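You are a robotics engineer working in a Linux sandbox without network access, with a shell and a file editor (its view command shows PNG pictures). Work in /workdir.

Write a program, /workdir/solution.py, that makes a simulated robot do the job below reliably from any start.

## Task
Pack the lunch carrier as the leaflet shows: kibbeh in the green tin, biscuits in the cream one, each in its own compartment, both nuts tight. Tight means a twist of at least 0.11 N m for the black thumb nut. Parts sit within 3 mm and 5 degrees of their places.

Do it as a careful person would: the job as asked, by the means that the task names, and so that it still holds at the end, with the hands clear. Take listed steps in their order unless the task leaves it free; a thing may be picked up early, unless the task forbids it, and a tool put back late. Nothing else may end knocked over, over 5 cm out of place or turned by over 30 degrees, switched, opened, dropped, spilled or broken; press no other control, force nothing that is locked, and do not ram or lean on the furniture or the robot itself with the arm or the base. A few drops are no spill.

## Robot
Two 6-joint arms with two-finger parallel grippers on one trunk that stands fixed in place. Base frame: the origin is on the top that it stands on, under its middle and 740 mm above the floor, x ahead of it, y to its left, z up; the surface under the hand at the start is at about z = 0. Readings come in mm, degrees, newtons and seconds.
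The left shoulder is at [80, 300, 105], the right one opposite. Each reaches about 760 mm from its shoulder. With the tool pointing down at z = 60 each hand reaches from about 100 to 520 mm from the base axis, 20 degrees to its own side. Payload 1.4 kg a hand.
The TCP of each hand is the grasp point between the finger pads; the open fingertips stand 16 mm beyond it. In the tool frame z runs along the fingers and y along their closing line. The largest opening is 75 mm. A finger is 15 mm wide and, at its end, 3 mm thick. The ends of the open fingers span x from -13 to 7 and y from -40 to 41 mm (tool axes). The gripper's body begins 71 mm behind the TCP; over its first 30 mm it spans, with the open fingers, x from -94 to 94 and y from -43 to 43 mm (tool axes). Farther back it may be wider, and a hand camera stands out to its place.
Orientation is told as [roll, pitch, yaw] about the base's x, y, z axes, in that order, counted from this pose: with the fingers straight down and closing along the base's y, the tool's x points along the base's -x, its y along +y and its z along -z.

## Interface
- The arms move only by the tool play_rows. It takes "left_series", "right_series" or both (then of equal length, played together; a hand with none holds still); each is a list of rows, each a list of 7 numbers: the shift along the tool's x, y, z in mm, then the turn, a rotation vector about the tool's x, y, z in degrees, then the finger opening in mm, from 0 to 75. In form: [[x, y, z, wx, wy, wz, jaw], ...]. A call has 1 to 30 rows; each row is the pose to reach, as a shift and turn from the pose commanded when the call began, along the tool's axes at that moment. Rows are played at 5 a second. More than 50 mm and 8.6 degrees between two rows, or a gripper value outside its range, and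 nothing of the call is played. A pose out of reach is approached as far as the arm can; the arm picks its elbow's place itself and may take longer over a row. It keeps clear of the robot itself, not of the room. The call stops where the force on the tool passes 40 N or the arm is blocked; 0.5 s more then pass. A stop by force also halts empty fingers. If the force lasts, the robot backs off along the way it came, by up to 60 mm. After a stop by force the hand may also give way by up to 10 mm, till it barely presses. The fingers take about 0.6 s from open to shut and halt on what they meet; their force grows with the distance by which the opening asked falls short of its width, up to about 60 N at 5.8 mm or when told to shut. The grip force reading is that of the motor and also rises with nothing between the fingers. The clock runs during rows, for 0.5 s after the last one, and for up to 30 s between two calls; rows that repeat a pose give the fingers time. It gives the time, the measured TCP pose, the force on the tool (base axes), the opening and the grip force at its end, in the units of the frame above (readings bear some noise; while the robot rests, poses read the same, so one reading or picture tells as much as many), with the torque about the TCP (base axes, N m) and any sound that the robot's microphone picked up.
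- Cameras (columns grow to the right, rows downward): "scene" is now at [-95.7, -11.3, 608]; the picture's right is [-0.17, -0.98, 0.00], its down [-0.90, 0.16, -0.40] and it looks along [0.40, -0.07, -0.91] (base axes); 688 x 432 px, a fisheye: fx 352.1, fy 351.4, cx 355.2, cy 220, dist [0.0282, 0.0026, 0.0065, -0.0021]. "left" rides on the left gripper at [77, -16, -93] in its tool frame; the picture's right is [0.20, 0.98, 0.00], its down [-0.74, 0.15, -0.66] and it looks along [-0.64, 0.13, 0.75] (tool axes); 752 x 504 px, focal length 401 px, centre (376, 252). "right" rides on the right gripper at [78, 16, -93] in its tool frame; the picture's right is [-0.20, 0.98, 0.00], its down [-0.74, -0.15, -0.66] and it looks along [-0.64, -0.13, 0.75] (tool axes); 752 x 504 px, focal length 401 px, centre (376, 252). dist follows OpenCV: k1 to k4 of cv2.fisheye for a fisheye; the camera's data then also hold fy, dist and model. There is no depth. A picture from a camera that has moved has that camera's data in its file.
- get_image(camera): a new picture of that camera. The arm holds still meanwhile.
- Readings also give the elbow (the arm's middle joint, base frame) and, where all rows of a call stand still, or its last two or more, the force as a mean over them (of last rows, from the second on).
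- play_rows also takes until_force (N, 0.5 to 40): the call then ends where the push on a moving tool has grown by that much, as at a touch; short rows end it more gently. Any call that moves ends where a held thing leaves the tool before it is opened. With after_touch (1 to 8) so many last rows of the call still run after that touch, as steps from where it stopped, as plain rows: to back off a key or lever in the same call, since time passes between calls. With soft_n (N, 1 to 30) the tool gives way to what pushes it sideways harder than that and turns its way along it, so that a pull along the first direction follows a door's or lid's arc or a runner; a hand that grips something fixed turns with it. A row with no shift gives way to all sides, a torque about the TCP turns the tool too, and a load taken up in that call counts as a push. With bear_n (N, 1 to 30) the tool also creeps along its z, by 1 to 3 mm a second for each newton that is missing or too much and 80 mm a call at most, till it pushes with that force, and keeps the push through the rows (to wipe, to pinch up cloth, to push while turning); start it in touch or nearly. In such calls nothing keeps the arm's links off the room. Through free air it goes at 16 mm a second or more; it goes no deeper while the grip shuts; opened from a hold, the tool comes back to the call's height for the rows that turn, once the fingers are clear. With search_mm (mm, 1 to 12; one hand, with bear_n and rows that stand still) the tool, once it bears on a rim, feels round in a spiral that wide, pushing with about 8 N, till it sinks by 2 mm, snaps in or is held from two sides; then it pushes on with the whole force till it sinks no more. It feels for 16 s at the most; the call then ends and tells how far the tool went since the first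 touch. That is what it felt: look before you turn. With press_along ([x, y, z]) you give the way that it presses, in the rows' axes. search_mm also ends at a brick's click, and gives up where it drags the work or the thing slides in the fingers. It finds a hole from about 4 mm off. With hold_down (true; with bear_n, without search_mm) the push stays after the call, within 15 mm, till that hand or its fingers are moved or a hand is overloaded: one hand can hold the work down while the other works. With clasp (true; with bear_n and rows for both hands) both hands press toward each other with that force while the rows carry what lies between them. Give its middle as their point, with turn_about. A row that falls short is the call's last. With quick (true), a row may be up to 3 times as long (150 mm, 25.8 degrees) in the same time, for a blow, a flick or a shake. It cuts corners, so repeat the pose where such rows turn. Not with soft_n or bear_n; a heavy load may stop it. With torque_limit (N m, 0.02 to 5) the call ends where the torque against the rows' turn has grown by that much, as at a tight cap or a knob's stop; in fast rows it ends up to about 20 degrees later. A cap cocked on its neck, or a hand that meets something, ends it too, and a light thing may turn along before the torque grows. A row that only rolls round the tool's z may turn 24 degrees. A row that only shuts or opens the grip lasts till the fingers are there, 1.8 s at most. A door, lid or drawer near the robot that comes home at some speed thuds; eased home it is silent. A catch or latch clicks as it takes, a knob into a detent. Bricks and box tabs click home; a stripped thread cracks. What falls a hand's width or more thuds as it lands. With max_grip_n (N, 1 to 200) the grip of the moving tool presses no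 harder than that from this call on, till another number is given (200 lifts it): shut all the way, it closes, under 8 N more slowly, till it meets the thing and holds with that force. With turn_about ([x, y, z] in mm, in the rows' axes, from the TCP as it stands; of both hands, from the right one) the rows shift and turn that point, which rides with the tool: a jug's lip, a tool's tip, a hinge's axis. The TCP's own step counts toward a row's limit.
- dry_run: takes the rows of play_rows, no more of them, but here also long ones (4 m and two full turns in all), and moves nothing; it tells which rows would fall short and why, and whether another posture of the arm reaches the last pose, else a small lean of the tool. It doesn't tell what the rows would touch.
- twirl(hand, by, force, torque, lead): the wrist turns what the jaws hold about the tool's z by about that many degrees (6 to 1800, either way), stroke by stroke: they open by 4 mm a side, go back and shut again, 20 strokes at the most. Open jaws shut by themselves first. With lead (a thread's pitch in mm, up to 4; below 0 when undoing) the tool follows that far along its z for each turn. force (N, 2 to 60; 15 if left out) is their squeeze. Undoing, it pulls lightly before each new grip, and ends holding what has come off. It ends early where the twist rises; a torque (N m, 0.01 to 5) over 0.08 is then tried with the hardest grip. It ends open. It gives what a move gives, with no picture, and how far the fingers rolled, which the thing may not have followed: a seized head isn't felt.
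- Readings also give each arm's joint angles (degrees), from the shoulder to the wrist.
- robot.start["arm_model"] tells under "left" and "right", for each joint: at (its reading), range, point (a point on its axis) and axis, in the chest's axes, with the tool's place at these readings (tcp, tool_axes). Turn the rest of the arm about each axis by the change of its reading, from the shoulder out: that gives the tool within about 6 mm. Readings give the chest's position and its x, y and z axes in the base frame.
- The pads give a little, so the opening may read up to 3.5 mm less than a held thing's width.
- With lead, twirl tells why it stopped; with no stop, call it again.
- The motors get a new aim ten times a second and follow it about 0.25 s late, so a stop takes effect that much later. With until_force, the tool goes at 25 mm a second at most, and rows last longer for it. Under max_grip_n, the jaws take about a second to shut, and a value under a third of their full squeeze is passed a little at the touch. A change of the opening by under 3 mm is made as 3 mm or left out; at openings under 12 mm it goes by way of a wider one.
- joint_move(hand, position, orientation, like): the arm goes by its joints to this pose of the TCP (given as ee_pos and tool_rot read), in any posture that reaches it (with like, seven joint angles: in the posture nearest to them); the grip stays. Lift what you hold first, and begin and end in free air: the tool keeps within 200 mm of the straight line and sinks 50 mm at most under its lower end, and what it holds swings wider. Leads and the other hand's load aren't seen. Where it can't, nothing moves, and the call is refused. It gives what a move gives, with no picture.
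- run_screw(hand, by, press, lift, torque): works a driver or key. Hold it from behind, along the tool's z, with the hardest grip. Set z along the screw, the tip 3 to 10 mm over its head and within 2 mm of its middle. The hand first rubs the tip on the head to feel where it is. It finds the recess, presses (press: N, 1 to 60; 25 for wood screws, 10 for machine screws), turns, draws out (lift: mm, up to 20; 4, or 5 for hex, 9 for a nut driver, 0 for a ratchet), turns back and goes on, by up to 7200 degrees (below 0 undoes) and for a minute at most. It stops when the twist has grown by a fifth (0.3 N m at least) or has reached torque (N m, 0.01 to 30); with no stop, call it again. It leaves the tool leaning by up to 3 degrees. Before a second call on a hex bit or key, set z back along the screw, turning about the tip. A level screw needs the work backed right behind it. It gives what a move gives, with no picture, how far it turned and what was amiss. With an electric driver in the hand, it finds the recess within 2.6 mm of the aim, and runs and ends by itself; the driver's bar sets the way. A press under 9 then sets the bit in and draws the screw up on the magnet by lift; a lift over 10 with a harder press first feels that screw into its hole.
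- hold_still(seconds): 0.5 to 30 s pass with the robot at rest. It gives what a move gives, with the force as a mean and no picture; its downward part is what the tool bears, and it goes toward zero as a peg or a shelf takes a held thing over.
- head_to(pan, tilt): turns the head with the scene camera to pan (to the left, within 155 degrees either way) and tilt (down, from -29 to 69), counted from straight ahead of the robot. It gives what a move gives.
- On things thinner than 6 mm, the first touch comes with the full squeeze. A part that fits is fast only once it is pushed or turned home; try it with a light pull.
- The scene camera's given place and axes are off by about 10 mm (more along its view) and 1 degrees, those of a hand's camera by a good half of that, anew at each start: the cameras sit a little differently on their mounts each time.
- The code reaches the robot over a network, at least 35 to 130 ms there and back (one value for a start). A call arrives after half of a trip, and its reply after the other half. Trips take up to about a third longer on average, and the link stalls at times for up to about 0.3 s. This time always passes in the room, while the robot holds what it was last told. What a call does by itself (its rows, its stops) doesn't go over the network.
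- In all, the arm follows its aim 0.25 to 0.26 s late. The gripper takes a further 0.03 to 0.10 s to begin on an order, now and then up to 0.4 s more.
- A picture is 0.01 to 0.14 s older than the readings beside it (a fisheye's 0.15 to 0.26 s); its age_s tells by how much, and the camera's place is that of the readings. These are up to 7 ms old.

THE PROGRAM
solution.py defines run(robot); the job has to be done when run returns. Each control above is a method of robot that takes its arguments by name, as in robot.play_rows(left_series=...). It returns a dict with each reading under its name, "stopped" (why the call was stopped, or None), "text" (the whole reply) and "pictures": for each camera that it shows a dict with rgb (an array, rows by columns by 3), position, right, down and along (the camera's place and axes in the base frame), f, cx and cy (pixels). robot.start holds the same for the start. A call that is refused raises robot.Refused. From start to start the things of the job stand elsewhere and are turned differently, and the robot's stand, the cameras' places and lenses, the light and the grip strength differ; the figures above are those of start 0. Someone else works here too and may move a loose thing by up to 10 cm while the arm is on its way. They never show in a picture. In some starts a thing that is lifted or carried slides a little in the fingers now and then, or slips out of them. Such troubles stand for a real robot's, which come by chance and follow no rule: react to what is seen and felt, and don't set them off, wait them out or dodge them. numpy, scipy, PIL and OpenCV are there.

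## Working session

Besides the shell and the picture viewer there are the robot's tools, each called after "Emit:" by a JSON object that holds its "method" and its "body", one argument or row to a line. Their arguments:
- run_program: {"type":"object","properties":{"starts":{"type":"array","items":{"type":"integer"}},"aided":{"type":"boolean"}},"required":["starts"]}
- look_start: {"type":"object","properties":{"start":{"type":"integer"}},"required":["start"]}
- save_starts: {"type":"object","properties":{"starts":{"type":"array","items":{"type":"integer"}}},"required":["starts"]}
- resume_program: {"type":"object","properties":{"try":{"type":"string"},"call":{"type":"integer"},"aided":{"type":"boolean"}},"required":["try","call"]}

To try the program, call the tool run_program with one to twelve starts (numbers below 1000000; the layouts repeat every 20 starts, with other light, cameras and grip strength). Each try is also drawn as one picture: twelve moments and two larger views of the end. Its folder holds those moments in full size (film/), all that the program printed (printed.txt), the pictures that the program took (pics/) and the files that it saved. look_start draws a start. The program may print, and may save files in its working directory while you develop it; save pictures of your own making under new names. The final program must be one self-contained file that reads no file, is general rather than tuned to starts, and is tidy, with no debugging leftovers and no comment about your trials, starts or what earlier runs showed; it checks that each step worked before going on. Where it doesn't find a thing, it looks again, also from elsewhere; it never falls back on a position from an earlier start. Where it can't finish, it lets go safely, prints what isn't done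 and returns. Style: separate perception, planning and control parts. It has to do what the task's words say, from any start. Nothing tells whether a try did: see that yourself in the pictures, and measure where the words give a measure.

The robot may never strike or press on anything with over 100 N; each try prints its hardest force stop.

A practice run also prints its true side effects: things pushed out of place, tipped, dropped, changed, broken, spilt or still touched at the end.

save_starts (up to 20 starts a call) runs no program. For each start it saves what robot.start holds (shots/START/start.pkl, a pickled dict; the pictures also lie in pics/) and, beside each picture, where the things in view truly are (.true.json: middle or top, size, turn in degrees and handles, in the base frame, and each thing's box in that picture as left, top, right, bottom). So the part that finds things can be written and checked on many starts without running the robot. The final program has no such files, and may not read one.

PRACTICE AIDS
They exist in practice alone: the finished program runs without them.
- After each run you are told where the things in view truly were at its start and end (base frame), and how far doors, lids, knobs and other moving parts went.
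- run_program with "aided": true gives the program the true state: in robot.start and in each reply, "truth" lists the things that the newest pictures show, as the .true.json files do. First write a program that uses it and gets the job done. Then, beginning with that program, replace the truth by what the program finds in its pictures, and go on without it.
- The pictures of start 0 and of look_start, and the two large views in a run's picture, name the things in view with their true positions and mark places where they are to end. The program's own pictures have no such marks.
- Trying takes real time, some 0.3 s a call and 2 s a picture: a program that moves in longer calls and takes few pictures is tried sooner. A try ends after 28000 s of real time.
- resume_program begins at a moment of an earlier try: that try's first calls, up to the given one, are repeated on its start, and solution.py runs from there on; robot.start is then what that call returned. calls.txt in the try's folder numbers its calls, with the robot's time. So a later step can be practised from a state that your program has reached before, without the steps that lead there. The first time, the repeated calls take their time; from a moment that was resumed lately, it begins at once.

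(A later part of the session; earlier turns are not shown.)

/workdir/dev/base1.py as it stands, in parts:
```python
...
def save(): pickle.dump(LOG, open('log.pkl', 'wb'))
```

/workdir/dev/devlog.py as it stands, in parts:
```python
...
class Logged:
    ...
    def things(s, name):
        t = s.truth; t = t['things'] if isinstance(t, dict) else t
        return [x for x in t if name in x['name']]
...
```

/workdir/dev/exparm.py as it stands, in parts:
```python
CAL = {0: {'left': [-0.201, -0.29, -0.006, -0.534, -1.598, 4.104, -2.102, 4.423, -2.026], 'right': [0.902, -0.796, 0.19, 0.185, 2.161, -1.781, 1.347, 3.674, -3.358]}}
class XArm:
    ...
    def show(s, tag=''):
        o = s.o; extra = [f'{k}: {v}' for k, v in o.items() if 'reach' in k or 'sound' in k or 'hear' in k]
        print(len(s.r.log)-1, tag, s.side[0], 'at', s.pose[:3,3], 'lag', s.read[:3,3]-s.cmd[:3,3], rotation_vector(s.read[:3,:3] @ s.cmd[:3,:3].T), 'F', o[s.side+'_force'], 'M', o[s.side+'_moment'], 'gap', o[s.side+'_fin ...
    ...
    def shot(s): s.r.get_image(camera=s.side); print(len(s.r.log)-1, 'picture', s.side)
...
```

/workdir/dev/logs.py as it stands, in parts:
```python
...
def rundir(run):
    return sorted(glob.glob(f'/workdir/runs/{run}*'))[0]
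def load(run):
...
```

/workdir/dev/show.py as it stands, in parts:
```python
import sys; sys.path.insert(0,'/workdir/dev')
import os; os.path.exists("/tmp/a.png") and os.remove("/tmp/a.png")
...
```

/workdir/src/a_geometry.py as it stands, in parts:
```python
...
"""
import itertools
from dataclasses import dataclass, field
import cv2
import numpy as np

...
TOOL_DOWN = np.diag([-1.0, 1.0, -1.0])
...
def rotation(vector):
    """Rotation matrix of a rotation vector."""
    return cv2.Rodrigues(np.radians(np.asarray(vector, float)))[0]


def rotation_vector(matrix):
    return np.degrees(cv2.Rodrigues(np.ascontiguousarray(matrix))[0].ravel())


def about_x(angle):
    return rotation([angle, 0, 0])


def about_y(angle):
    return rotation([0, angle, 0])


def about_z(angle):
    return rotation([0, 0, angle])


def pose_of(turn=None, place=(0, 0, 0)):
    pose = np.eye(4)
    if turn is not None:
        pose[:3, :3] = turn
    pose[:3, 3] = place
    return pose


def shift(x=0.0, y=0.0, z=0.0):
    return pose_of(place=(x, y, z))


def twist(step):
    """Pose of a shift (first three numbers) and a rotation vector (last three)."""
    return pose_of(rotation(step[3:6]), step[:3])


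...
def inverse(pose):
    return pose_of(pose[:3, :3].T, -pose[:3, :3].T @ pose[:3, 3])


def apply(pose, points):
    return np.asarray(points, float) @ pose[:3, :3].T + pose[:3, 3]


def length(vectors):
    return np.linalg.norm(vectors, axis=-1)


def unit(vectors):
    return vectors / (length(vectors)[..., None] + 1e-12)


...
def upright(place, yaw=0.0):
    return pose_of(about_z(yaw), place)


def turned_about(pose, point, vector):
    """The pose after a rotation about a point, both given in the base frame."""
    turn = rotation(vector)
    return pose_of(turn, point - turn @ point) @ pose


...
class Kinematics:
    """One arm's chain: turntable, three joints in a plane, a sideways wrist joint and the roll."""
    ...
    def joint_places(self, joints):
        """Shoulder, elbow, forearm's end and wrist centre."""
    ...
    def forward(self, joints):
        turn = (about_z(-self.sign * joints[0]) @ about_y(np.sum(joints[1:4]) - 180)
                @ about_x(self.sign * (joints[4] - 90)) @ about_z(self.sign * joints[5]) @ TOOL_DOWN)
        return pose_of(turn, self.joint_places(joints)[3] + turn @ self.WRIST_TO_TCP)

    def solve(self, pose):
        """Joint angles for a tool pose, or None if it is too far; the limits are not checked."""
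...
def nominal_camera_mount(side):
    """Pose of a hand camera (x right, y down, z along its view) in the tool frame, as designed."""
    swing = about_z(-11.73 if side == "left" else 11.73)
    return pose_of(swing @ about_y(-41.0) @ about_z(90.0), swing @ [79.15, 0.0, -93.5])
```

View /tmp/a.png

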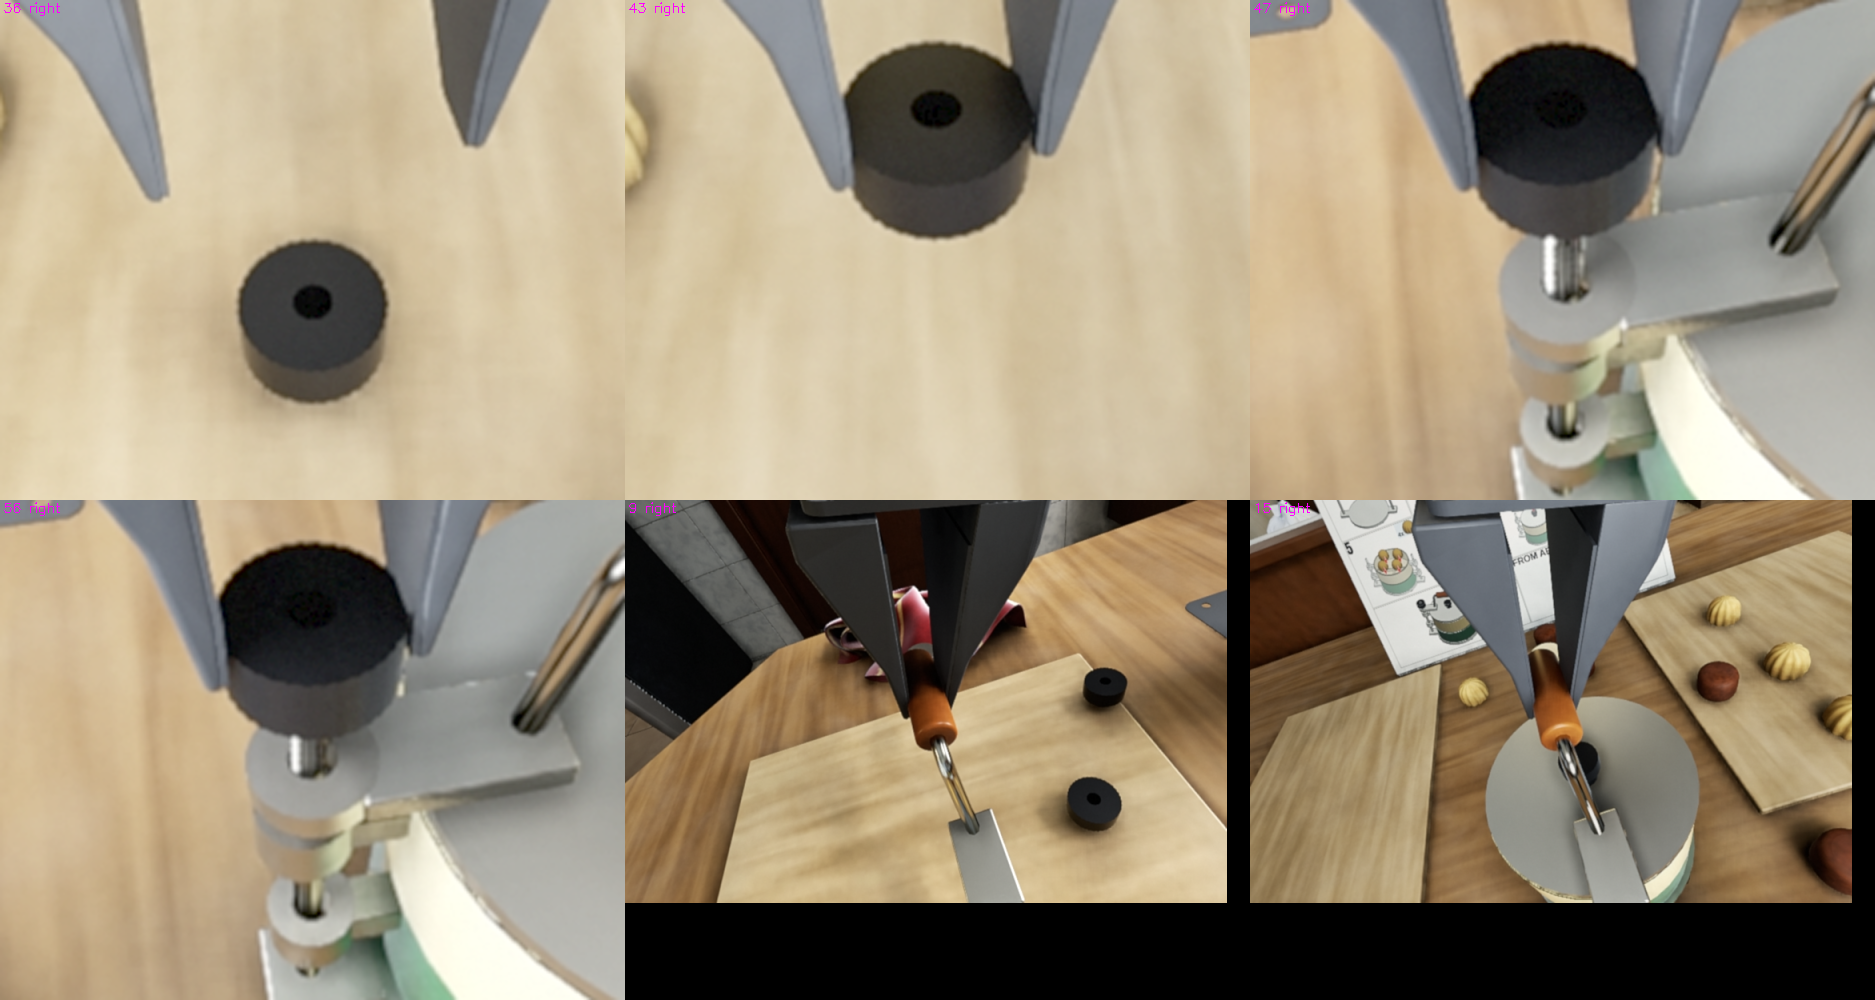

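```bash
cd /workdir; sed -i 's/^import numpy as np$/import numpy as np\nfrom scipy.spatial import ConvexHull/' src/a_geometry.py
cat > src/b_models.py <<'E'


# ======================================================================================
# Models of the things and of the robot
# ======================================================================================

def turned(profile, x=0.0):
    """Corners of a body of revolution about an upright axis, from pairs of radius and height."""
    count = max(12, int(np.pi / np.arccos(1 - 0.08 / max(radius for radius, _ in profile))))
    angles = np.arange(count) * 2 * np.pi / count
    return np.array([(x + radius * np.cos(angle), radius * np.sin(angle), z)
                     for radius, z in profile for angle in angles])


def cylinder(radius, low, high, x=0.0):
    return turned([(radius, low), (radius, high)], x)


def box(xs, ys, zs):
    return np.array(list(itertools.product(xs, ys, zs)), float)


def rod(start, end, radius, count=12):
    """Corners of a round bar between two points."""
    across = np.linalg.svd(np.subtract(end, start)[None])[2][1:]
    angles = np.arange(count) * 2 * np.pi / count
    ring = radius * np.stack([np.cos(angles), np.sin(angles)], 1) @ across
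    return np.concatenate([ring + start, ring + end])


class Solid:
    """A convex body given by its corners, perhaps with a convex hollow that opens on its faces."""

    def __init__(self, corners, hollow=None):
        self.hull = ConvexHull(corners)
        self.corners = corners
        self.planes = np.unique(self.hull.equations.round(5), axis=0)
        self.middle = (corners.min(0) + corners.max(0)) / 2
        self.radius = length(corners - self.middle).max()
        self.hollow = None if hollow is None else Solid(hollow)

    def distance(self, points):
        """How far points are outside, or at least that far; below zero inside."""
        outside = (points @ self.planes[:, :3].T + self.planes[:, 3]).max(-1)
        return outside if self.hollow is None else np.maximum(outside, -self.hollow.distance(points))

    def passage(self, eye, rays, grow):
        """The shares of each ray at which it enters and leaves the body."""
        rates = rays @ self.planes[:, :3].T
        shares = (grow - self.planes[:, :3] @ eye - self.planes[:, 3]) / np.where(rates == 0, 1e-9, rates)
        return np.where(rates < 0, shares, 0).max(1), np.where(rates >= 0, shares, 1).min(1)

    def hides(self, eye, rays, grow):
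        enters, leaves = self.passage(eye, rays, grow)
        hidden = enters < leaves
        if self.hollow is not None:
            first, last = self.hollow.passage(eye, rays, 0.3 + abs(grow))
            hidden &= (first > enters) | (last < leaves)
        return hidden

    def ridges(self):
        """Each edge as its two ends and the outward normals of the two faces that meet there."""
        found = []
        for body in filter(None, (self, self.hollow)):
            faces, corners = body.hull.equations, body.hull.simplices
            flush = np.abs(faces[:, None] - self.planes).max(2).min(1) < 1e-3
            normals = np.where(flush[:, None], 1, -1) * faces[:, :3]
            for first, slot in itertools.product(range(len(faces)), range(3)):
                second = body.hull.neighbors[first, slot]
                if first < second and normals[first] @ normals[second] < 0.9999:
                    found.append([*body.corners[np.delete(corners[first], slot)], normals[first], normals[second]])
        return np.array(found)


class Shape:
    """A union of solids, with points along its edges for matching pictures and for keeping clear."""

    SPACING = 4.0

    def __init__(self, *solids):
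        self.solids = [solid if isinstance(solid, Solid) else Solid(solid) for solid in solids]
        self.corners = np.concatenate([solid.corners for solid in self.solids])
        self.middle = (self.corners.min(0) + self.corners.max(0)) / 2
        self.radius = length(self.corners - self.middle).max()

    @functools.cached_property
    def edges(self):
        """Rows of a point, the stretch of edge it stands for and the two normals there."""
        kept = []
        for solid in self.solids:
            rows = np.array([[start + (index + 0.5) / count * (end - start), (end - start) / count, first, second]
                             for start, end, first, second in solid.ridges()
                             for count in [int(np.ceil(length(end - start) / self.SPACING))]
                             for index in range(count)])
            for other in self.solids:
                if other is not solid:
                    probes = rows[:, :1] + 0.3 * rows[:, 2:] - 0.1 * rows[:, :1:-1]
                    rows = rows[other.distance(probes).min(1) > 0]
            kept.append(rows)
        return np.concatenate(kept)

    @functools.cached_property
    def cloud(self):
        """Surface points about 3 mm apart."""
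        points = np.concatenate([self.edges[:, 0], self.corners])
        return points[np.unique(np.round(points / 3.5), axis=0, return_index=True)[1]]

    def edges_seen_from(self, eye):
        """Points and stretches of the edges that face an eye, and which of them are outlines."""
        points, stretches, normals = self.edges[:, 0], self.edges[:, 1], self.edges[:, 2:]
        facing = (np.einsum("nfi,ni->nf", normals, eye - points) > 0).sum(1)
        sharp = (normals[:, 0] * normals[:, 1]).sum(1) < 0.5
        seen = (facing == 1) | (sharp & (facing == 2))
        return points[seen], stretches[seen], facing[seen] == 1

    def hides(self, eye, points, grow):
        """Which points the shape, grown by a margin, hides from an eye."""
        rays = points - eye
        directions = unit(rays)
        hidden = np.zeros(len(points), bool)
        for solid in self.solids:
            offset = solid.middle - eye
            near = offset @ offset - (directions @ offset) ** 2 < (solid.radius + 2 * abs(grow)) ** 2
            near &= ~hidden
            if near.any():
                hidden[near] = solid.hides(eye, rays[near], grow)
        return hidden

    def distance(self, points):
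        """How far each point is from the shape, at least."""
        return np.min([solid.distance(points) for solid in self.solids], 0)


POST_X, POST_TOP = 78.0, 112.0
ENDS = (1, -1)


def frame_shape():
    return Shape(cylinder(63, 0, 8), box((-88, 88), (-11, 11), (0, 8)),
                 *[turned([(3, 8), (3, POST_TOP - 0.8), (2.2, POST_TOP)], end * POST_X) for end in ENDS])


def tin_shape():
    return Shape(Solid(cylinder(60, 0, 40), cylinder(57, 4, 40)),
                 box((-57, 57), (-1.5, 1.5), (4, 13.5)), box((-1.5, 1.5), (-57, 57), (4, 13.5)),
                 *[Solid(cylinder(9, 22, 34, end * POST_X), cylinder(4, 22, 34, end * POST_X)) for end in ENDS],
                 *[box((end * 59, end * 71), (-6, 6), (24, 32)) for end in ENDS])


def lid_shape():
    return Shape(cylinder(55, 0, 6), cylinder(60, 6, 9), cylinder(10.5, 9, 28))


def handle_shape():
    solids = [rod((-24, 0, 46), (24, 0, 46), 8, 24)]
    for end in ENDS:
        solids += [Solid(cylinder(11, 0, 6, end * POST_X), cylinder(3.7, 0, 6, end * POST_X)),
                   box((end * 35.5, end * 73), (-9.4, 9.4), (0, 6)),
                   rod((end * 42, 0, 5), (end * 33, 0, 44), 3), rod((end * 34, 0, 46), (end * 23, 0, 46), 3)]
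    return Shape(*solids)


def nut_shape():
    return Shape(Solid(cylinder(13, 8, 19), cylinder(3.3, 8, 19)), Solid(cylinder(7, 0, 8), cylinder(3.3, 0, 8)))


def kibbeh_shape():
    return Shape(turned([(12, 0), (15.5, 1.5), (17, 5), (17, 21), (15.5, 24.5), (12, 26)]))


def biscuit_shape():
    return Shape(turned([(15, 0), (17, 4), (17, 10), (15, 17), (10.5, 23), (5, 25.7), (1, 26)]))


FINGER_TIP = np.concatenate([box((-7, 6), (0, 2.5), [15]), box((-14, 6), (0, 4.5), [5]), box((-35, 6), (0, 9), [-18])])
FINGER_ROOT = np.concatenate([box((-35, 6), (0, 9), [-18]), box((-54, 6), (0, 18), [-39]),
                              box((-70, 6), (0, 25), [-55, -71])])
HAND_BODY = [Solid(box((-94, 94), (-43, 43), (-101, -71))), Solid(rod((-44, 0, -100), (-44, 0, -200), 42, 8)),
             Solid(box((-40, 100), (-36, 36), (-135, -76)))]


@functools.lru_cache(maxsize=None)
def finger_shape(gap):
    return Shape(*[(piece + [0, gap / 2, 0]) * [1, end, 1] for piece in (FINGER_TIP, FINGER_ROOT) for end in ENDS])


HAND = Shape(*HAND_BODY)


def arm_shape(kinematics, joints):
    """The stand and the links of an arm, somewhat thicker than they are, in the base frame."""
    places = kinematics.joint_places(joints)
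    links = [rod(start - 40 * unit(end - start), end + 45 * unit(end - start), 58, 8)
             for start, end in zip(places, places[1:])]
    return Shape(box((15, 105), kinematics.base[1] + np.array([-105, 105]), (0, 12)),
                 rod(kinematics.base * [1, 1, 0], kinematics.base, 55, 8), *links)


MAST = Shape(cylinder(58, 0, 14), rod((0, 0, 0), (0, 0, 60), 50, 8), rod((0, 0, 0), (0, 0, 570), 32, 8))
E
sed -i 's/^import itertools$/import functools\nimport itertools/' src/a_geometry.py
cat > src/c_vision.py <<'E'


# ======================================================================================
# Perception: pictures, and fitting shapes to their edges
# ======================================================================================

class Picture:
    """One camera picture, its pose, and the parts of the robot that stand in its view."""

    DIRECTIONS = 8

    def __init__(self, shot, pose=None, blockers=()):
        self.rgb = np.asarray(shot["rgb"], np.float32)
        self.focus = np.array([shot["f"], shot.get("fy", shot["f"])])
        self.centre = np.array([shot["cx"], shot["cy"]])
        self.distortion = shot["dist"] if shot.get("model") == "fisheye" else None
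        if pose is None:
            pose = pose_of(np.array([shot["right"], shot["down"], shot["along"]]).T, shot["position"])
        self.pose = pose
        self.blockers = list(blockers)
        self.size = np.array(self.rgb.shape[1::-1])
        self.tones = cv2.GaussianBlur(np.sqrt(self.rgb * 255), (0, 0), 0.7)

    @property
    def eye(self):
        return self.pose[:3, 3]

    def project(self, points):
        local = (points - self.eye) @ self.pose[:3, :3]
        if self.distortion is None:
            return self.centre + self.focus * local[..., :2] / np.maximum(local[..., 2:], 1.0)
        angle = np.arctan2(length(local[..., :2]), local[..., 2])
        angle = angle * np.polyval([*self.distortion[::-1], 1.0], angle ** 2)
        return self.centre + self.focus * unit(local[..., :2]) * angle[..., None]

    def contains(self, pixels, border=3):
        return np.all((pixels > border) & (pixels < self.size - 1 - border), axis=-1)

    def shows(self, points, things=()):
        """Which points lie in the picture and are hidden neither by the robot nor by these things."""
        shown = self.contains(self.project(points))
        for shape, pose, grow in ([(shape, pose, 1.0) for shape, pose in self.blockers]
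                                  + [(thing.shape, thing.pose, -0.3) for thing in things]):
            back = inverse(pose)
            shown[shown] = ~shape.hides(apply(back, self.eye), apply(back, points[shown]), grow)
        return shown

    def sample(self, image, pixels):
        """An image's values at a two-dimensional array of pixel positions."""
        return cv2.remap(image, pixels.astype(np.float32), None, cv2.INTER_LINEAR, borderMode=cv2.BORDER_REPLICATE)

    @functools.cached_property
    def edge_maps(self):
        """For each direction, how clearly an edge runs across it near each pixel, less the usual."""
        across, down = (cv2.Sobel(self.tones, cv2.CV_32F, *order) / 8 for order in ((1, 0), (0, 1)))
        xx, xy, yy = (cv2.GaussianBlur(product.sum(2), (0, 0), 1.0)
                      for product in (across * across, across * down, down * down))
        maps = []
        for angle in np.arange(self.DIRECTIONS) * np.pi / self.DIRECTIONS:
            cosine, sine = float(np.cos(angle)), float(np.sin(angle))
            energy = np.clip(xx * cosine ** 2 + 2 * xy * cosine * sine + yy * sine ** 2, 0, xx + yy)
            clarity = np.maximum(np.sqrt(energy) - 1.3 * np.sqrt(xx + yy - energy), 0) / (np.sqrt(energy) + 4)
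            maps.append(cv2.GaussianBlur(clarity, (0, 0), 1.3) - 0.6 * cv2.blur(clarity, (21, 21)))
        return np.array(maps)

    def nearest_edges(self, pixels, normals, reach):
        """Offset along each normal to the likeliest edge within reach, and that edge's strength."""
        offsets = np.arange(-reach - 2, reach + 3)
        line = pixels[:, None] + offsets[:, None] * normals[:, None]
        sideways = normals[:, None, ::-1] * [1, -1]
        tones = sum(self.sample(self.tones, line + step * sideways) for step in (-1.2, 0, 1.2)) / 3
        slopes = length(tones[:, 2:] - tones[:, :-2]) / 2
        before, here, after = slopes[:, :-2], slopes[:, 1:-1], slopes[:, 2:]
        strengths = np.where((here > before) & (here >= after), here, 0)
        offsets = offsets[2:-2] + 0.5 * (before - after) / np.minimum(before - 2 * here + after, -1e-6) * (strengths > 0)
        best = np.argmax(strengths / (strengths + 8) * np.exp(-1.2 * (offsets / reach) ** 2), 1)
        return offsets[np.arange(len(best)), best], strengths[np.arange(len(best)), best]


class Outline:
    """The edge points of some things that a picture should show."""

    def __init__(self, picture, things, others=()):
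        found = []
        for number, thing in enumerate(things):
            points, stretches, outer = thing.shape.edges_seen_from(apply(inverse(thing.pose), picture.eye))
            found.append((apply(thing.pose, points), stretches @ thing.pose[:3, :3].T, outer,
                          np.full(len(points), number)))
        points, stretches, outer, owners = (np.concatenate(column) for column in zip(*found))
        shown = picture.shows(points, [*things, *others])
        self.points, self.outer, self.owners = points[shown], outer[shown], owners[shown]
        self.pixels = picture.project(self.points)
        runs = picture.project(self.points + stretches[shown]) - self.pixels
        self.normals = unit(runs)[:, ::-1] * [1, -1]
        self.weights = np.minimum(length(runs) / 8, 1) * np.where(self.outer, 1.0, 0.6)


def lever(arm):
    """How a shift and turn about a point moves something at an offset from that point."""
    matrix = np.eye(6)
    matrix[:3, 3:] = np.radians(np.cross(np.eye(3), arm).T)
    return matrix


def nudged(pose, step):
    """A pose after a shift and a turn about its own origin, both along the base's axes."""
    return pose_of(rotation(step[3:]) @ pose[:3, :3], pose[:3, 3] + step[:3])


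def nudge_between(first, second):
    return np.concatenate([second[:3, 3] - first[:3, 3], rotation_vector(second[:3, :3] @ first[:3, :3].T)])


def doubt_of(sizes, axes=np.eye(3)):
    """Covariance of a pose from the standard deviations of its shifts and turns along some axes."""
    frame = np.kron(np.eye(2), axes)
    return frame @ np.diag(np.square(sizes)) @ frame.T


def search(picture, things, doubt, others=()):
    """Moves a rigid group, within the doubt about its first member, to where the edges fit best."""
    starts = [thing.pose for thing in things]
    origin = starts[0][:3, 3]
    radius = things[0].shape.radius
    distance = length(origin - picture.eye)
    step = 2.5 * distance / picture.focus[0]
    view = np.roll(np.linalg.svd((origin - picture.eye)[None])[2], -1, 0).T
    spread = np.linalg.cholesky(view.T @ doubt[:3, :3] @ view)
    strides = [step, step, step * distance / radius] / np.diag(spread)
    grid = np.array(list(itertools.product(*[np.arange(-(2.7 // s), 2.7 // s + 1) * s for s in strides])))
    grid = grid[length(grid) < 2.8]
    shifts = (grid @ spread.T @ view.T).astype(np.float32)
    turn_step = min(np.degrees(step / radius), 15.0)
    turn_count = min(2.5 * np.sqrt(doubt[5, 5]), 180) // turn_step
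    best_score, best_poses = -np.inf, starts
    for angle in np.arange(-turn_count, turn_count + 1) * turn_step:
        for thing, start in zip(things, starts):
            thing.pose = turned_about(start, origin, [0, 0, angle])
        outline = Outline(picture, things, others)
        if outline.weights.sum() < 3:
            continue
        picks = np.searchsorted(np.cumsum(outline.weights), np.linspace(0.01, 0.99, 120) * outline.weights.sum())
        bins = np.round(np.arctan2(*outline.normals[picks].T[::-1]) * picture.DIRECTIONS / np.pi).astype(int)
        pixels = picture.project(outline.points[picks] + shifts[:, None]).round().astype(int).clip(0, picture.size - 1)
        scores = picture.edge_maps[bins % picture.DIRECTIONS, pixels[..., 1], pixels[..., 0]].mean(1)
        scores -= 0.004 * (length(grid) ** 2 + angle ** 2 / doubt[5, 5])
        if scores.max() > best_score:
            best_score = scores.max()
            best_poses = [shift(*shifts[scores.argmax()]) @ thing.pose for thing in things]
    for thing, pose in zip(things, best_poses):
        thing.pose = pose


@dataclass
class Fit:
    """How well fitted things match a picture, and what the picture tells about their poses."""
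    match: np.ndarray
    evidence: np.ndarray
    information: np.ndarray
    doubt: np.ndarray

    @property
    def overall(self):
        return float(self.match @ self.evidence / max(self.evidence.sum(), 1e-6))


def refine(picture, things, expected, doubt, others=(), reaches=(5, 4, 3, 2, 2)):
    """Adjusts the things' poses to nearby edges, weighed against the expected poses and their doubt."""
    count = len(things)
    stiffness = np.linalg.inv(doubt)
    result = Fit(np.zeros(count), np.zeros(count), np.zeros_like(doubt), doubt)
    for reach in reaches:
        outline = Outline(picture, things, others)
        if len(outline.points) < 8:
            break
        offsets, strengths = picture.nearest_edges(outline.pixels, outline.normals, reach)
        pulls = np.stack([((picture.project(outline.points + 0.1 * axis) - outline.pixels) * outline.normals).sum(1)
                          for axis in np.eye(3)], 1) / 0.1
        arms = outline.points - np.array([thing.pose[:3, 3] for thing in things])[outline.owners]
        slopes = np.zeros((len(pulls), count, 6))
        slopes[np.arange(len(pulls)), outline.owners] = np.hstack([pulls, np.radians(np.cross(arms, pulls))])
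        slopes = slopes.reshape(len(pulls), -1)
        strayed = np.concatenate([nudge_between(pose, thing.pose) for pose, thing in zip(expected, things)])
        clear = np.clip(strengths / 2.5 - 0.4, 0, 1)
        step = np.zeros(6 * count)
        for _ in range(5):
            weights = outline.weights * clear / (1 + ((offsets - slopes @ step) / (0.3 * reach)) ** 2) / 0.6 ** 2
            information = slopes.T @ (slopes * weights[:, None])
            step = np.linalg.solve(information + stiffness, slopes.T @ (weights * offsets) - stiffness @ strayed)
        for thing, part in zip(things, step.reshape(-1, 6)):
            thing.pose = nudged(thing.pose, part)
        agreed = clear * np.exp(-0.5 * ((offsets - slopes @ step) / 0.9) ** 2)
        evidence = np.bincount(outline.owners, outline.weights, count)
        match = np.bincount(outline.owners, outline.weights * agreed, count) / np.maximum(evidence, 1e-6)
        result = Fit(match, evidence, information, np.linalg.inv(information + stiffness))
    return result


def fit(picture, things, doubt, play=None, others=()):
    """Fits a group whose first member has this doubt, and whose others each have some play on it."""
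    expected = [thing.pose for thing in things]
    search(picture, things, doubt, others)
    levers = np.vstack([lever(pose[:3, 3] - expected[0][:3, 3]) for pose in expected])
    joint = levers @ doubt @ levers.T
    for number, loose in enumerate(play or (), 1):
        joint[6 * number:6 * number + 6, 6 * number:6 * number + 6] += loose
    return refine(picture, things, expected, joint, others)
E
cat > dev/core.py <<'E'
import glob, sys, os
sys.path.insert(0,'/workdir/dev')
exec(compile(''.join(open(f).read() for f in sorted(glob.glob('/workdir/src/*.py'))),'/tmp/all.py','exec'))
open('/tmp/all.py','w').write(''.join(open(f).read() for f in sorted(glob.glob('/workdir/src/*.py'))))
import pickle, json, time, logs
from PIL import Image
np.set_printoptions(suppress=True, precision=2, linewidth=200)
def overlay(pic, things, others=(), zoom=2, crop=True, pad=25, gamma=0.7, size=None):
    o = Outline(pic, things, others); im = (255*(pic.rgb/255)**gamma).astype(np.uint8)
    lo = np.maximum(o.pixels.min(0)-pad, 0).astype(int) if crop and len(o.pixels) else np.zeros(2, int); hi = np.minimum(o.pixels.max(0)+pad, pic.size).astype(int) if crop and len(o.pixels) else pic.size
    if size: zoom = min(size[0]/(hi-lo)[0], size[1]/(hi-lo)[1])
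    im = cv2.resize(im[lo[1]:hi[1], lo[0]:hi[0]], None, fx=zoom, fy=zoom, interpolation=cv2.INTER_CUBIC)
    for p, out in zip((o.pixels-lo+.5)*zoom-.5, o.outer): cv2.circle(im, tuple((p*16).round().astype(int)), 14, (255,0,255) if out else (0,255,255), -1, cv2.LINE_AA, 4)
    return im[::-1, ::-1] if pic.distortion is None else im
def sheet(ims, cols, labels=None, name='/tmp/a.png'):
    w = max(i.shape[1] for i in ims); h = max(i.shape[0] for i in ims); S = np.zeros((h*((len(ims)+cols-1)//cols), w*cols, 3), np.uint8)
    for k, im in enumerate(ims):
        y, x = (k//cols)*h, (k%cols)*w; S[y:y+im.shape[0], x:x+im.shape[1]] = im
        if labels: cv2.putText(S, str(labels[k]), (x+3, y+13), 0, 0.45, (255,255,0), 1)
    Image.fromarray(S).save(name)
E
cat > /tmp/t.py <<'E'
exec(open('/workdir/dev/core.py').read())
EF,XF=pickle.load(open('/workdir/dev/finger3.pkl','rb')); 
class Th:
    def __init__(s,shape,pose): s.shape=shape; s.pose=pose
t=time.time(); SH=dict(frame=frame_shape(),green=tin_shape(),lid=lid_shape(),handle=handle_shape(),nut=nut_shape(),kibbeh=kibbeh_shape(),biscuit=biscuit_shape()); SH['cream']=SH['green']
print({k:(len(v.edges),len(v.cloud)) for k,v in SH.items()},time.time()-t)
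names=dict(frame=('frame',56),green=('enamel',20),cream=('enamel',20),lid=('lid',14),handle=('handle',27),nut=('nut',9.5),kibbeh=('kibbeh',13),biscuit=('biscuit',13))
ims=[];lab=[]
L=pickle.load(open('runs/005_start8/log.pkl','rb')); s=8; print([l['tag'] for l in L]); tr=json.load(open(f'/workdir/shots/{s}/pics/000_scene.true.json'))['things']; done=set()
for l in L:
    if l['tag'] not in names or l['tag'] in done: continue
    done.add(l['tag'])
    M=nominal_camera_mount(l['side'])@twist(XF[2*s+(l['side']=='right')]); pic=Picture(dict(l['pic'],cx=375.5,cy=251.5),l['T']@M,[(finger_shape(round(l['gap'])),l['T'])])
    n,h=names[l['tag']]; t=min([t for t in tr if n in t['name']],key=lambda t:length(np.array(t['centre'][:2])-apply(pic.pose,[0,-45,190.])[:2]))
    th=Th(SH[l['tag']],upright(np.array(t['centre'])-[0,0,h],t['yaw'])); t0=time.time()
    f=fit(pic,[th],doubt_of([10,10,6,3,3,3 if h>15 else 1])); print(l['tag'],f.match,f.evidence,np.sqrt(np.diag(f.doubt)),time.time()-t0)
    ims.append(overlay(pic,[th],size=(620,480))); lab.append(l['tag'])
sheet(ims,3,lab)
E
python /tmp/t.py
```

```text
{'frame': (1178, 705), 'green': (2084, 1671), 'lid': (682, 542), 'handle': (1070, 646), 'nut': (298, 188), 'kibbeh': (448, 288), 'biscuit': (608, 237), 'cream': (2084, 1671)} 0.15599584579467773
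['finger', 'finger', 'finger', 'finger', 'finger', 'finger', 'finger', 'finger', 'frame', 'frame', 'frame', 'frame', 'tin', 'tin', 'tin', 'tin', 'tin', 'tin', 'tin', 'tin', 'frame', 'frame', 'frame', 'frame', 'handle', 'handle', 'handle', 'lid', 'lid', 'lid', 'scene', 'scene', 'scene']
frame [0.79] [148.79] [0.08 0.06 0.22 0.09 0.18 0.09] 0.5785408020019531
handle [0.67] [163.49] [0.11 0.06 0.22 0.13 0.14 0.07] 0.8489272594451904
lid [0.85] [123.61] [0.08 0.05 0.17 0.16 0.16 0.77] 0.21172237396240234
```

```bash
cd /workdir; cat > dev/oldviews.py <<'E'
exec(open('/workdir/dev/core.py').read())
EF,XF=pickle.load(open('/workdir/dev/finger3.pkl','rb')); CAL=pickle.load(open('/workdir/dev/cal0.pkl','rb'))
class Th:
    def __init__(s,shape,pose): s.shape=shape; s.pose=pose
NAMES=dict(frame=('frame',56),tin=('enamel',20),lid=('lid',14),handle=('handle',27),nut=('nut',9.5),kibbeh=('kibbeh',13),biscuit=('biscuit',13))
def views(kind, maxd=260):
    for run,s in (('004',0),('005',3),('005',8),('005',10),('005',19)):
        L=pickle.load(open(f'/workdir/runs/{run}_start{s}/log.pkl','rb')); tr=json.load(open(f'/workdir/shots/{s}/pics/000_scene.true.json'))['things']
        for l in L:
            if l['tag'] in ('scene','finger'): continue
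            M=nominal_camera_mount(l['side'])@twist(XF[2*s+(l['side']=='right')]); k=Kinematics(l['side']); c=np.array(CAL[s][l['side']][0] if isinstance(CAL[s][l['side']],tuple) else CAL[s][l['side']]['x'] if isinstance(CAL[s][l['side']],dict) else CAL[s][l['side']])
            T=shift(*c[6:9])@k.forward(k.solve(l['T'])+c[:6]); pic=None
            for t in tr:
                n,h=NAMES[kind]
                if n not in t['name'] or t['tilt']>2: continue
                pic=pic or Picture(dict(l['pic'],cx=375.5,cy=251.5),T@M,[(finger_shape(round(l['gap'])),T)]); p=np.array([t['centre']])
                if length(p[0]-pic.eye)<maxd and pic.contains(pic.project(p),70)[0] and (h>13 or pic.shows(p+box((-20,20),(-20,20),(-13,13))).all()): yield pic, upright(p[0]-[0,0,h],t['yaw'])
E
cat > /tmp/t.py <<'E'
exec(open('/workdir/dev/oldviews.py').read())
print(CAL[3]['left'])
ims=[];lab=[]
for kind,sh,n in (('tin',tin_shape(),1),('handle',handle_shape(),2),('lid',lid_shape(),1),('nut',nut_shape(),2),('kibbeh',kibbeh_shape(),3),('biscuit',biscuit_shape(),3)):
    V=list(views(kind,230)); print(kind,len(V))
    for pic,T in V[1::max(1,len(V)//n)][:n]:
        th=Th(sh,T); f=fit(pic,[th],doubt_of([4,4,2,1,1,2])); print(kind,f.match,f.evidence,nudge_between(T,th.pose))
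        ims.append(overlay(pic,[th],size=(480,400),pad=8)); lab.append(kind)
sheet(ims,4,lab)
E
python /tmp/t.py
```

```text
([0.13, -0.01, -0.026, -1.167, -1.249, 1.568, -5.076, 2.405, -0.377], [0.582, 2.574, 14.491, -0.431, -0.023, -0.294, -0.0])
tin 36
tin [0.8] [344.06] [-0.1   0.21 -0.29  0.03  0.81  0.29]
handle 18
handle [0.6] [199.98] [ 0.19 -0.34  0.11 -0.6   0.24 -0.28]
handle [0.58] [103.57] [-2.1   3.58 -3.   -0.41  0.24  0.61]
lid 12
lid [0.75] [150.1] [ 1.23  0.99  2.19 -0.34 -0.77  0.26]
nut 3
nut [0.79] [41.49] [ 0.58  0.45 -1.43 -0.03  0.31 -0.79]
nut [0.93] [34.38] [-0.39 -1.08 -3.99  0.71 -0.05 -0.11]
kibbeh 1
biscuit 4
biscuit [0.58] [31.6] [-1.37 -2.03  0.21 -0.21  0.12 -0.3 ]
biscuit [0.64] [37.65] [-1.64 -1.51 -0.19  0.11  0.13 -0.17]
biscuit [0.61] [30.53] [-0.65  0.61 -1.53  0.19  0.1  -0.27]
```

View /tmp/a.png

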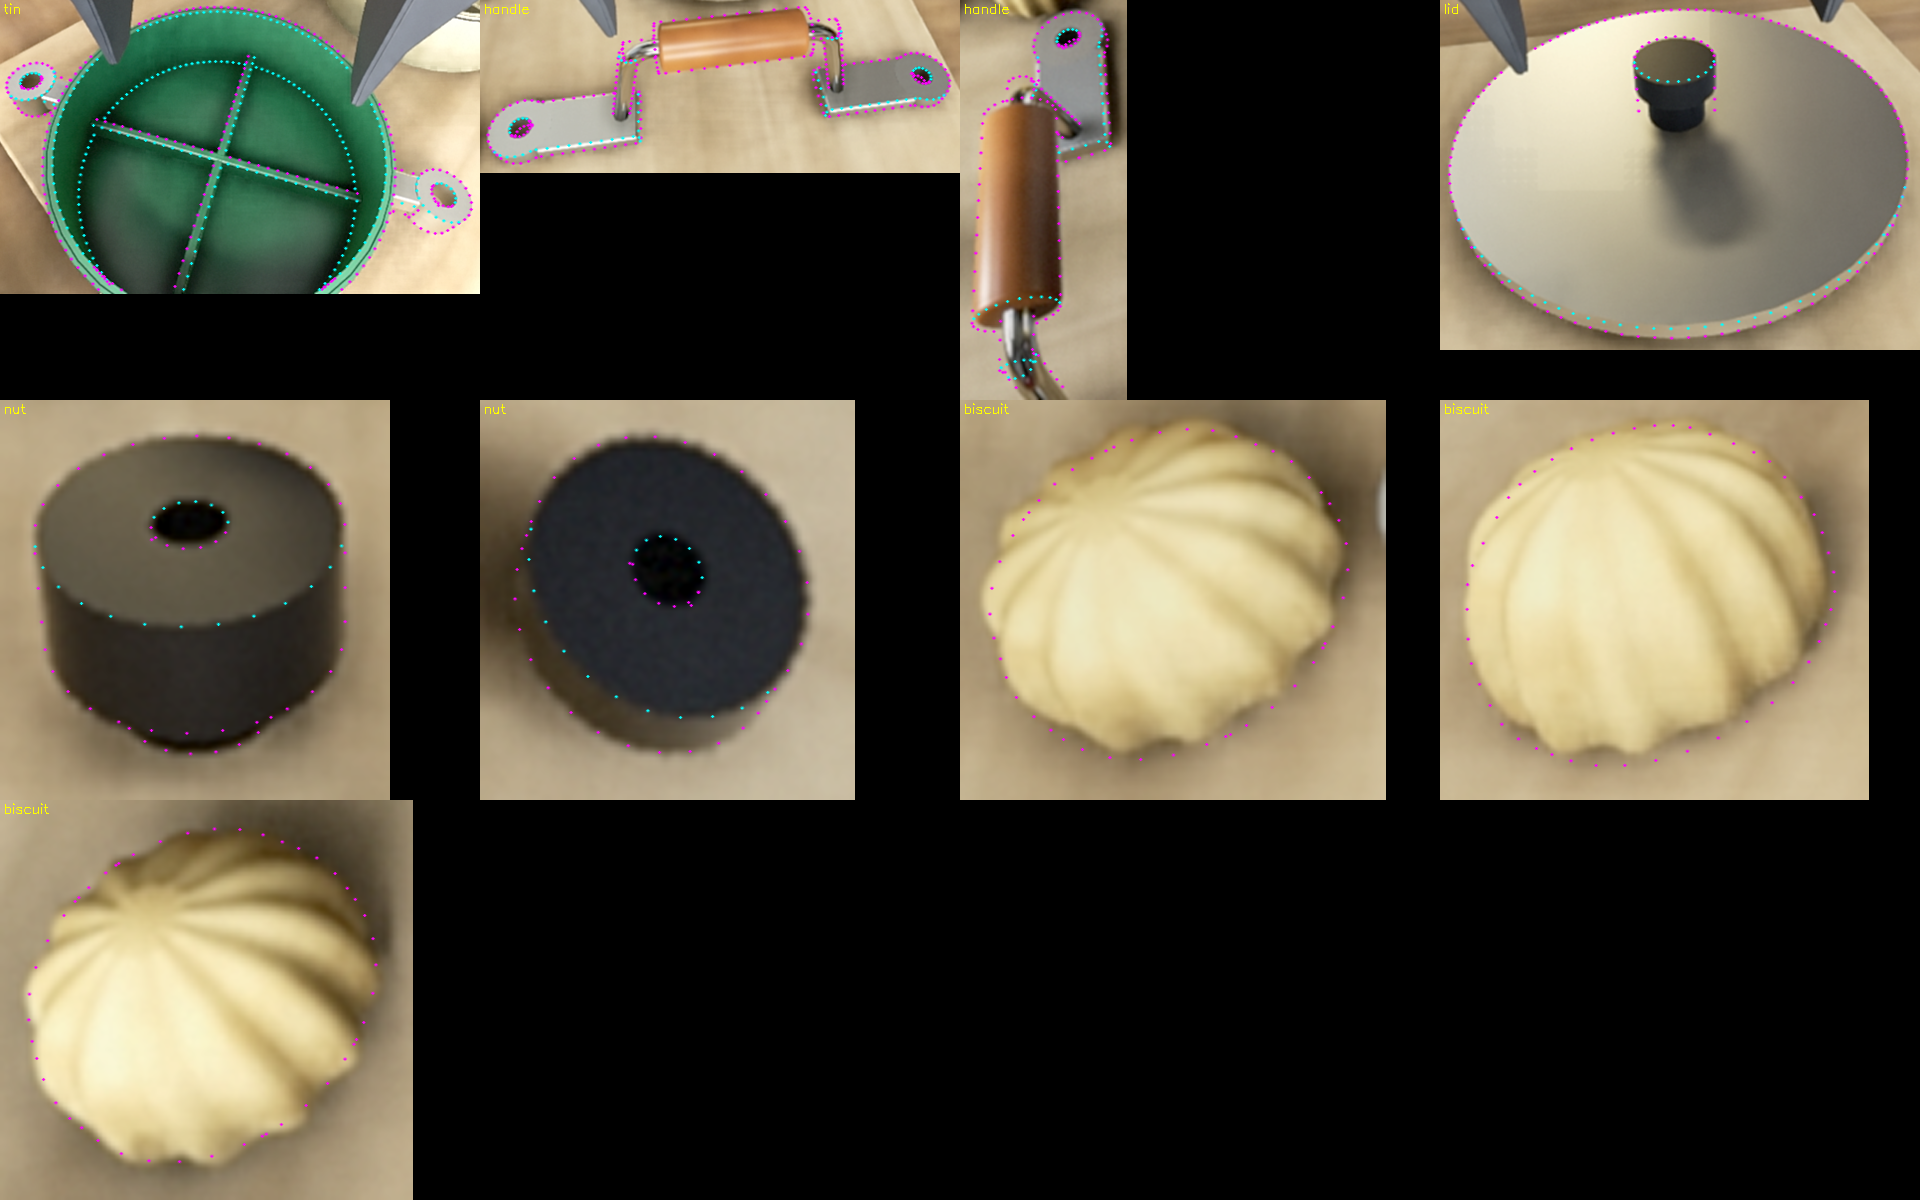

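```bash
cd /workdir; cat > /tmp/t.py <<'E'
exec(open('/workdir/dev/core.py').read())
def rd(o,s): a=o[s+'_tool_rot']; return pose_of(about_z(a[2])@about_y(a[1])@about_x(a[0])@TOOL_DOWN,o[s+'_ee_pos'])
for run,side in (('012','right'),('013','right'),('014','right'),('010','left')):
    L=pickle.load(open(logs.rundir(run)+'/log.pkl','rb')); k=Kinematics(side); cmd=rd(L[0]['out'],side); prev=k.solve(cmd); R=[]
    for l in L[1:]:
        if l['call']!='play_rows' or side+'_series' not in l['kw'] or 'out' not in l: continue
        rows=l['kw'][side+'_series']; o=l['out']; Ts=[cmd]+[cmd@twist(np.array(r[:6])) for r in rows]; cmd=Ts[-1]; read=rd(o,side)
        if o['stopped'] or any('reach' in x for x in o): cmd=read; prev=k.solve(read); continue
        q=k.solve(read); qc=k.solve(cmd); R.append([qc-q,q-prev,qc-k.solve(Ts[-2]),qc-k.solve(Ts[0]),q]); prev=q
    R=np.array(R); print(run,len(R))
    if len(R)<20: continue
    for j in range(6):
        lag,mv,last,tot=R[:,0,j],R[:,1,j],R[:,2,j],R[:,3,j]; out=[]
        for name,m in (('+big',(last>1.5)&(mv>0)),('+mid',(last>.3)&(last<1.5)&(mv>.2)),('+small',(abs(tot)<1)&(mv>.08)),('-small',(abs(tot)<1)&(mv<-.08)),('-mid',(last<-.3)&(last>-1.5)&(mv<-.2)),('-big',(last<-1.5)&(mv<0))):
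            out.append(f'{name} {m.sum():2d} {lag[m].mean():5.2f}±{lag[m].std():.2f}' if m.sum()>1 else f'{name}  -           ')
        print('  J%d'%(j+1),' | '.join(out))
E
python /tmp/t.py
```

```text
012 71
  J1 +big  -            | +mid  -            | +small  4 -0.15±0.23 | -small  2  0.07±0.06 | -mid  -            | -big  2  0.08±0.22
  J2 +big  2 -0.01±0.19 | +mid  3  0.02±0.15 | +small  4 -0.04±0.08 | -small  3  0.00±0.08 | -mid  2 -0.26±0.16 | -big  -           
  J3 +big  4  0.17±0.23 | +mid  -            | +small  3 -0.27±0.03 | -small  4 -0.15±0.06 | -mid  -            | -big  5  0.15±0.32
  J4 +big  4 -0.07±0.20 | +mid  -            | +small  3  0.07±0.23 | -small  3  0.23±0.08 | -mid  -            | -big  4 -0.22±0.17
  J5 +big  -            | +mid  -            | +small  4 -0.14±0.11 | -small  7  0.03±0.06 | -mid  -            | -big  -           
  J6 +big  -            | +mid  -            | +small  3 -0.09±0.24 | -small  2 -0.06±0.02 | -mid  -            | -big  -           
013 139
  J1 +big  3  0.03±0.08 | +mid  2  0.18±0.19 | +small  5  0.13±0.23 | -small  8  0.32±0.19 | -mid  -            | -big  2  0.15±0.15
  J2 +big  2  0.00±0.00 | +mid  7  0.08±0.12 | +small  9  0.03±0.22 | -small  4  0.14±0.19 | -mid  8 -0.06±0.27 | -big  2  0.01±0.06
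  J3 +big  8  0.05±0.25 | +mid  2  0.07±0.15 | +small 11 -0.18±0.41 | -small  6  0.05±0.15 | -mid  -            | -big  9 -0.08±0.30
  J4 +big  8  0.00±0.19 | +mid  -            | +small  3  0.04±0.15 | -small  7  0.03±0.24 | -mid  -            | -big  9 -0.06±0.39
  J5 +big  -            | +mid  -            | +small  4  0.08±0.09 | -small  5  0.17±0.07 | -mid  -            | -big  -           
  J6 +big  2  0.25±0.06 | +mid  -            | +small  5  0.08±0.19 | -small 11  0.33±0.19 | -mid  2 -0.04±0.13 | -big  2 -0.12±0.19
014 190
  J1 +big  3  0.06±0.06 | +mid  2  0.12±0.12 | +small 20 -0.06±0.11 | -small 16  0.06±0.13 | -mid  3 -0.04±0.12 | -big  4 -0.11±0.15
  J2 +big  4  0.35±0.40 | +mid 23  0.11±0.21 | +small 16  0.09±0.18 | -small 10  0.08±0.19 | -mid 14 -0.09±0.25 | -big  7  0.02±0.33
  J3 +big 23  0.01±0.32 | +mid  8  0.23±0.13 | +small 18  0.07±0.26 | -small  6 -0.25±0.23 | -mid  6 -0.19±0.23 | -big 20 -0.14±0.47
  J4 +big 18  0.12±0.33 | +mid  7  0.19±0.28 | +small 11  0.05±0.26 | -small 19 -0.03±0.17 | -mid  7 -0.08±0.15 | -big 22 -0.12±0.24
  J5 +big  -            | +mid  6  0.06±0.08 | +small 14 -0.03±0.15 | -small  9  0.00±0.12 | -mid  7 -0.14±0.15 | -big  -           
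  J6 +big  8  0.09±0.13 | +mid  -            | +small 17 -0.12±0.18 | -small 16 -0.00±0.15 | -mid  2 -0.01±0.06 | -big  8 -0.29±0.15
010 23
  J1 +big  2 -0.19±0.03 | +mid  -            | +small  2  0.00±0.13 | -small  5  0.07±0.11 | -mid  -            | -big  -           
  J2 +big  -            | +mid  4  0.07±0.34 | +small  6 -0.12±0.21 | -small  5 -0.46±0.32 | -mid  -            | -big  2 -0.17±0.07
  J3 +big  3  0.07±0.35 | +mid  8  0.37±0.16 | +small  8  0.29±0.13 | -small  -            | -mid  -            | -big  3  0.35±0.21
  J4 +big  3  0.11±0.27 | +mid  -            | +small  3 -0.16±0.18 | -small  7 -0.10±0.11 | -mid  9 -0.18±0.19 | -big  -           
  J5 +big  -            | +mid  -            | +small  6 -0.23±0.14 | -small  6 -0.09±0.16 | -mid  -            | -big  -           
  J6 +big  -            | +mid  -            | +small  -            | -small  5 -0.03±0.14 | -mid  -            | -big  2 -0.50±0.07
```

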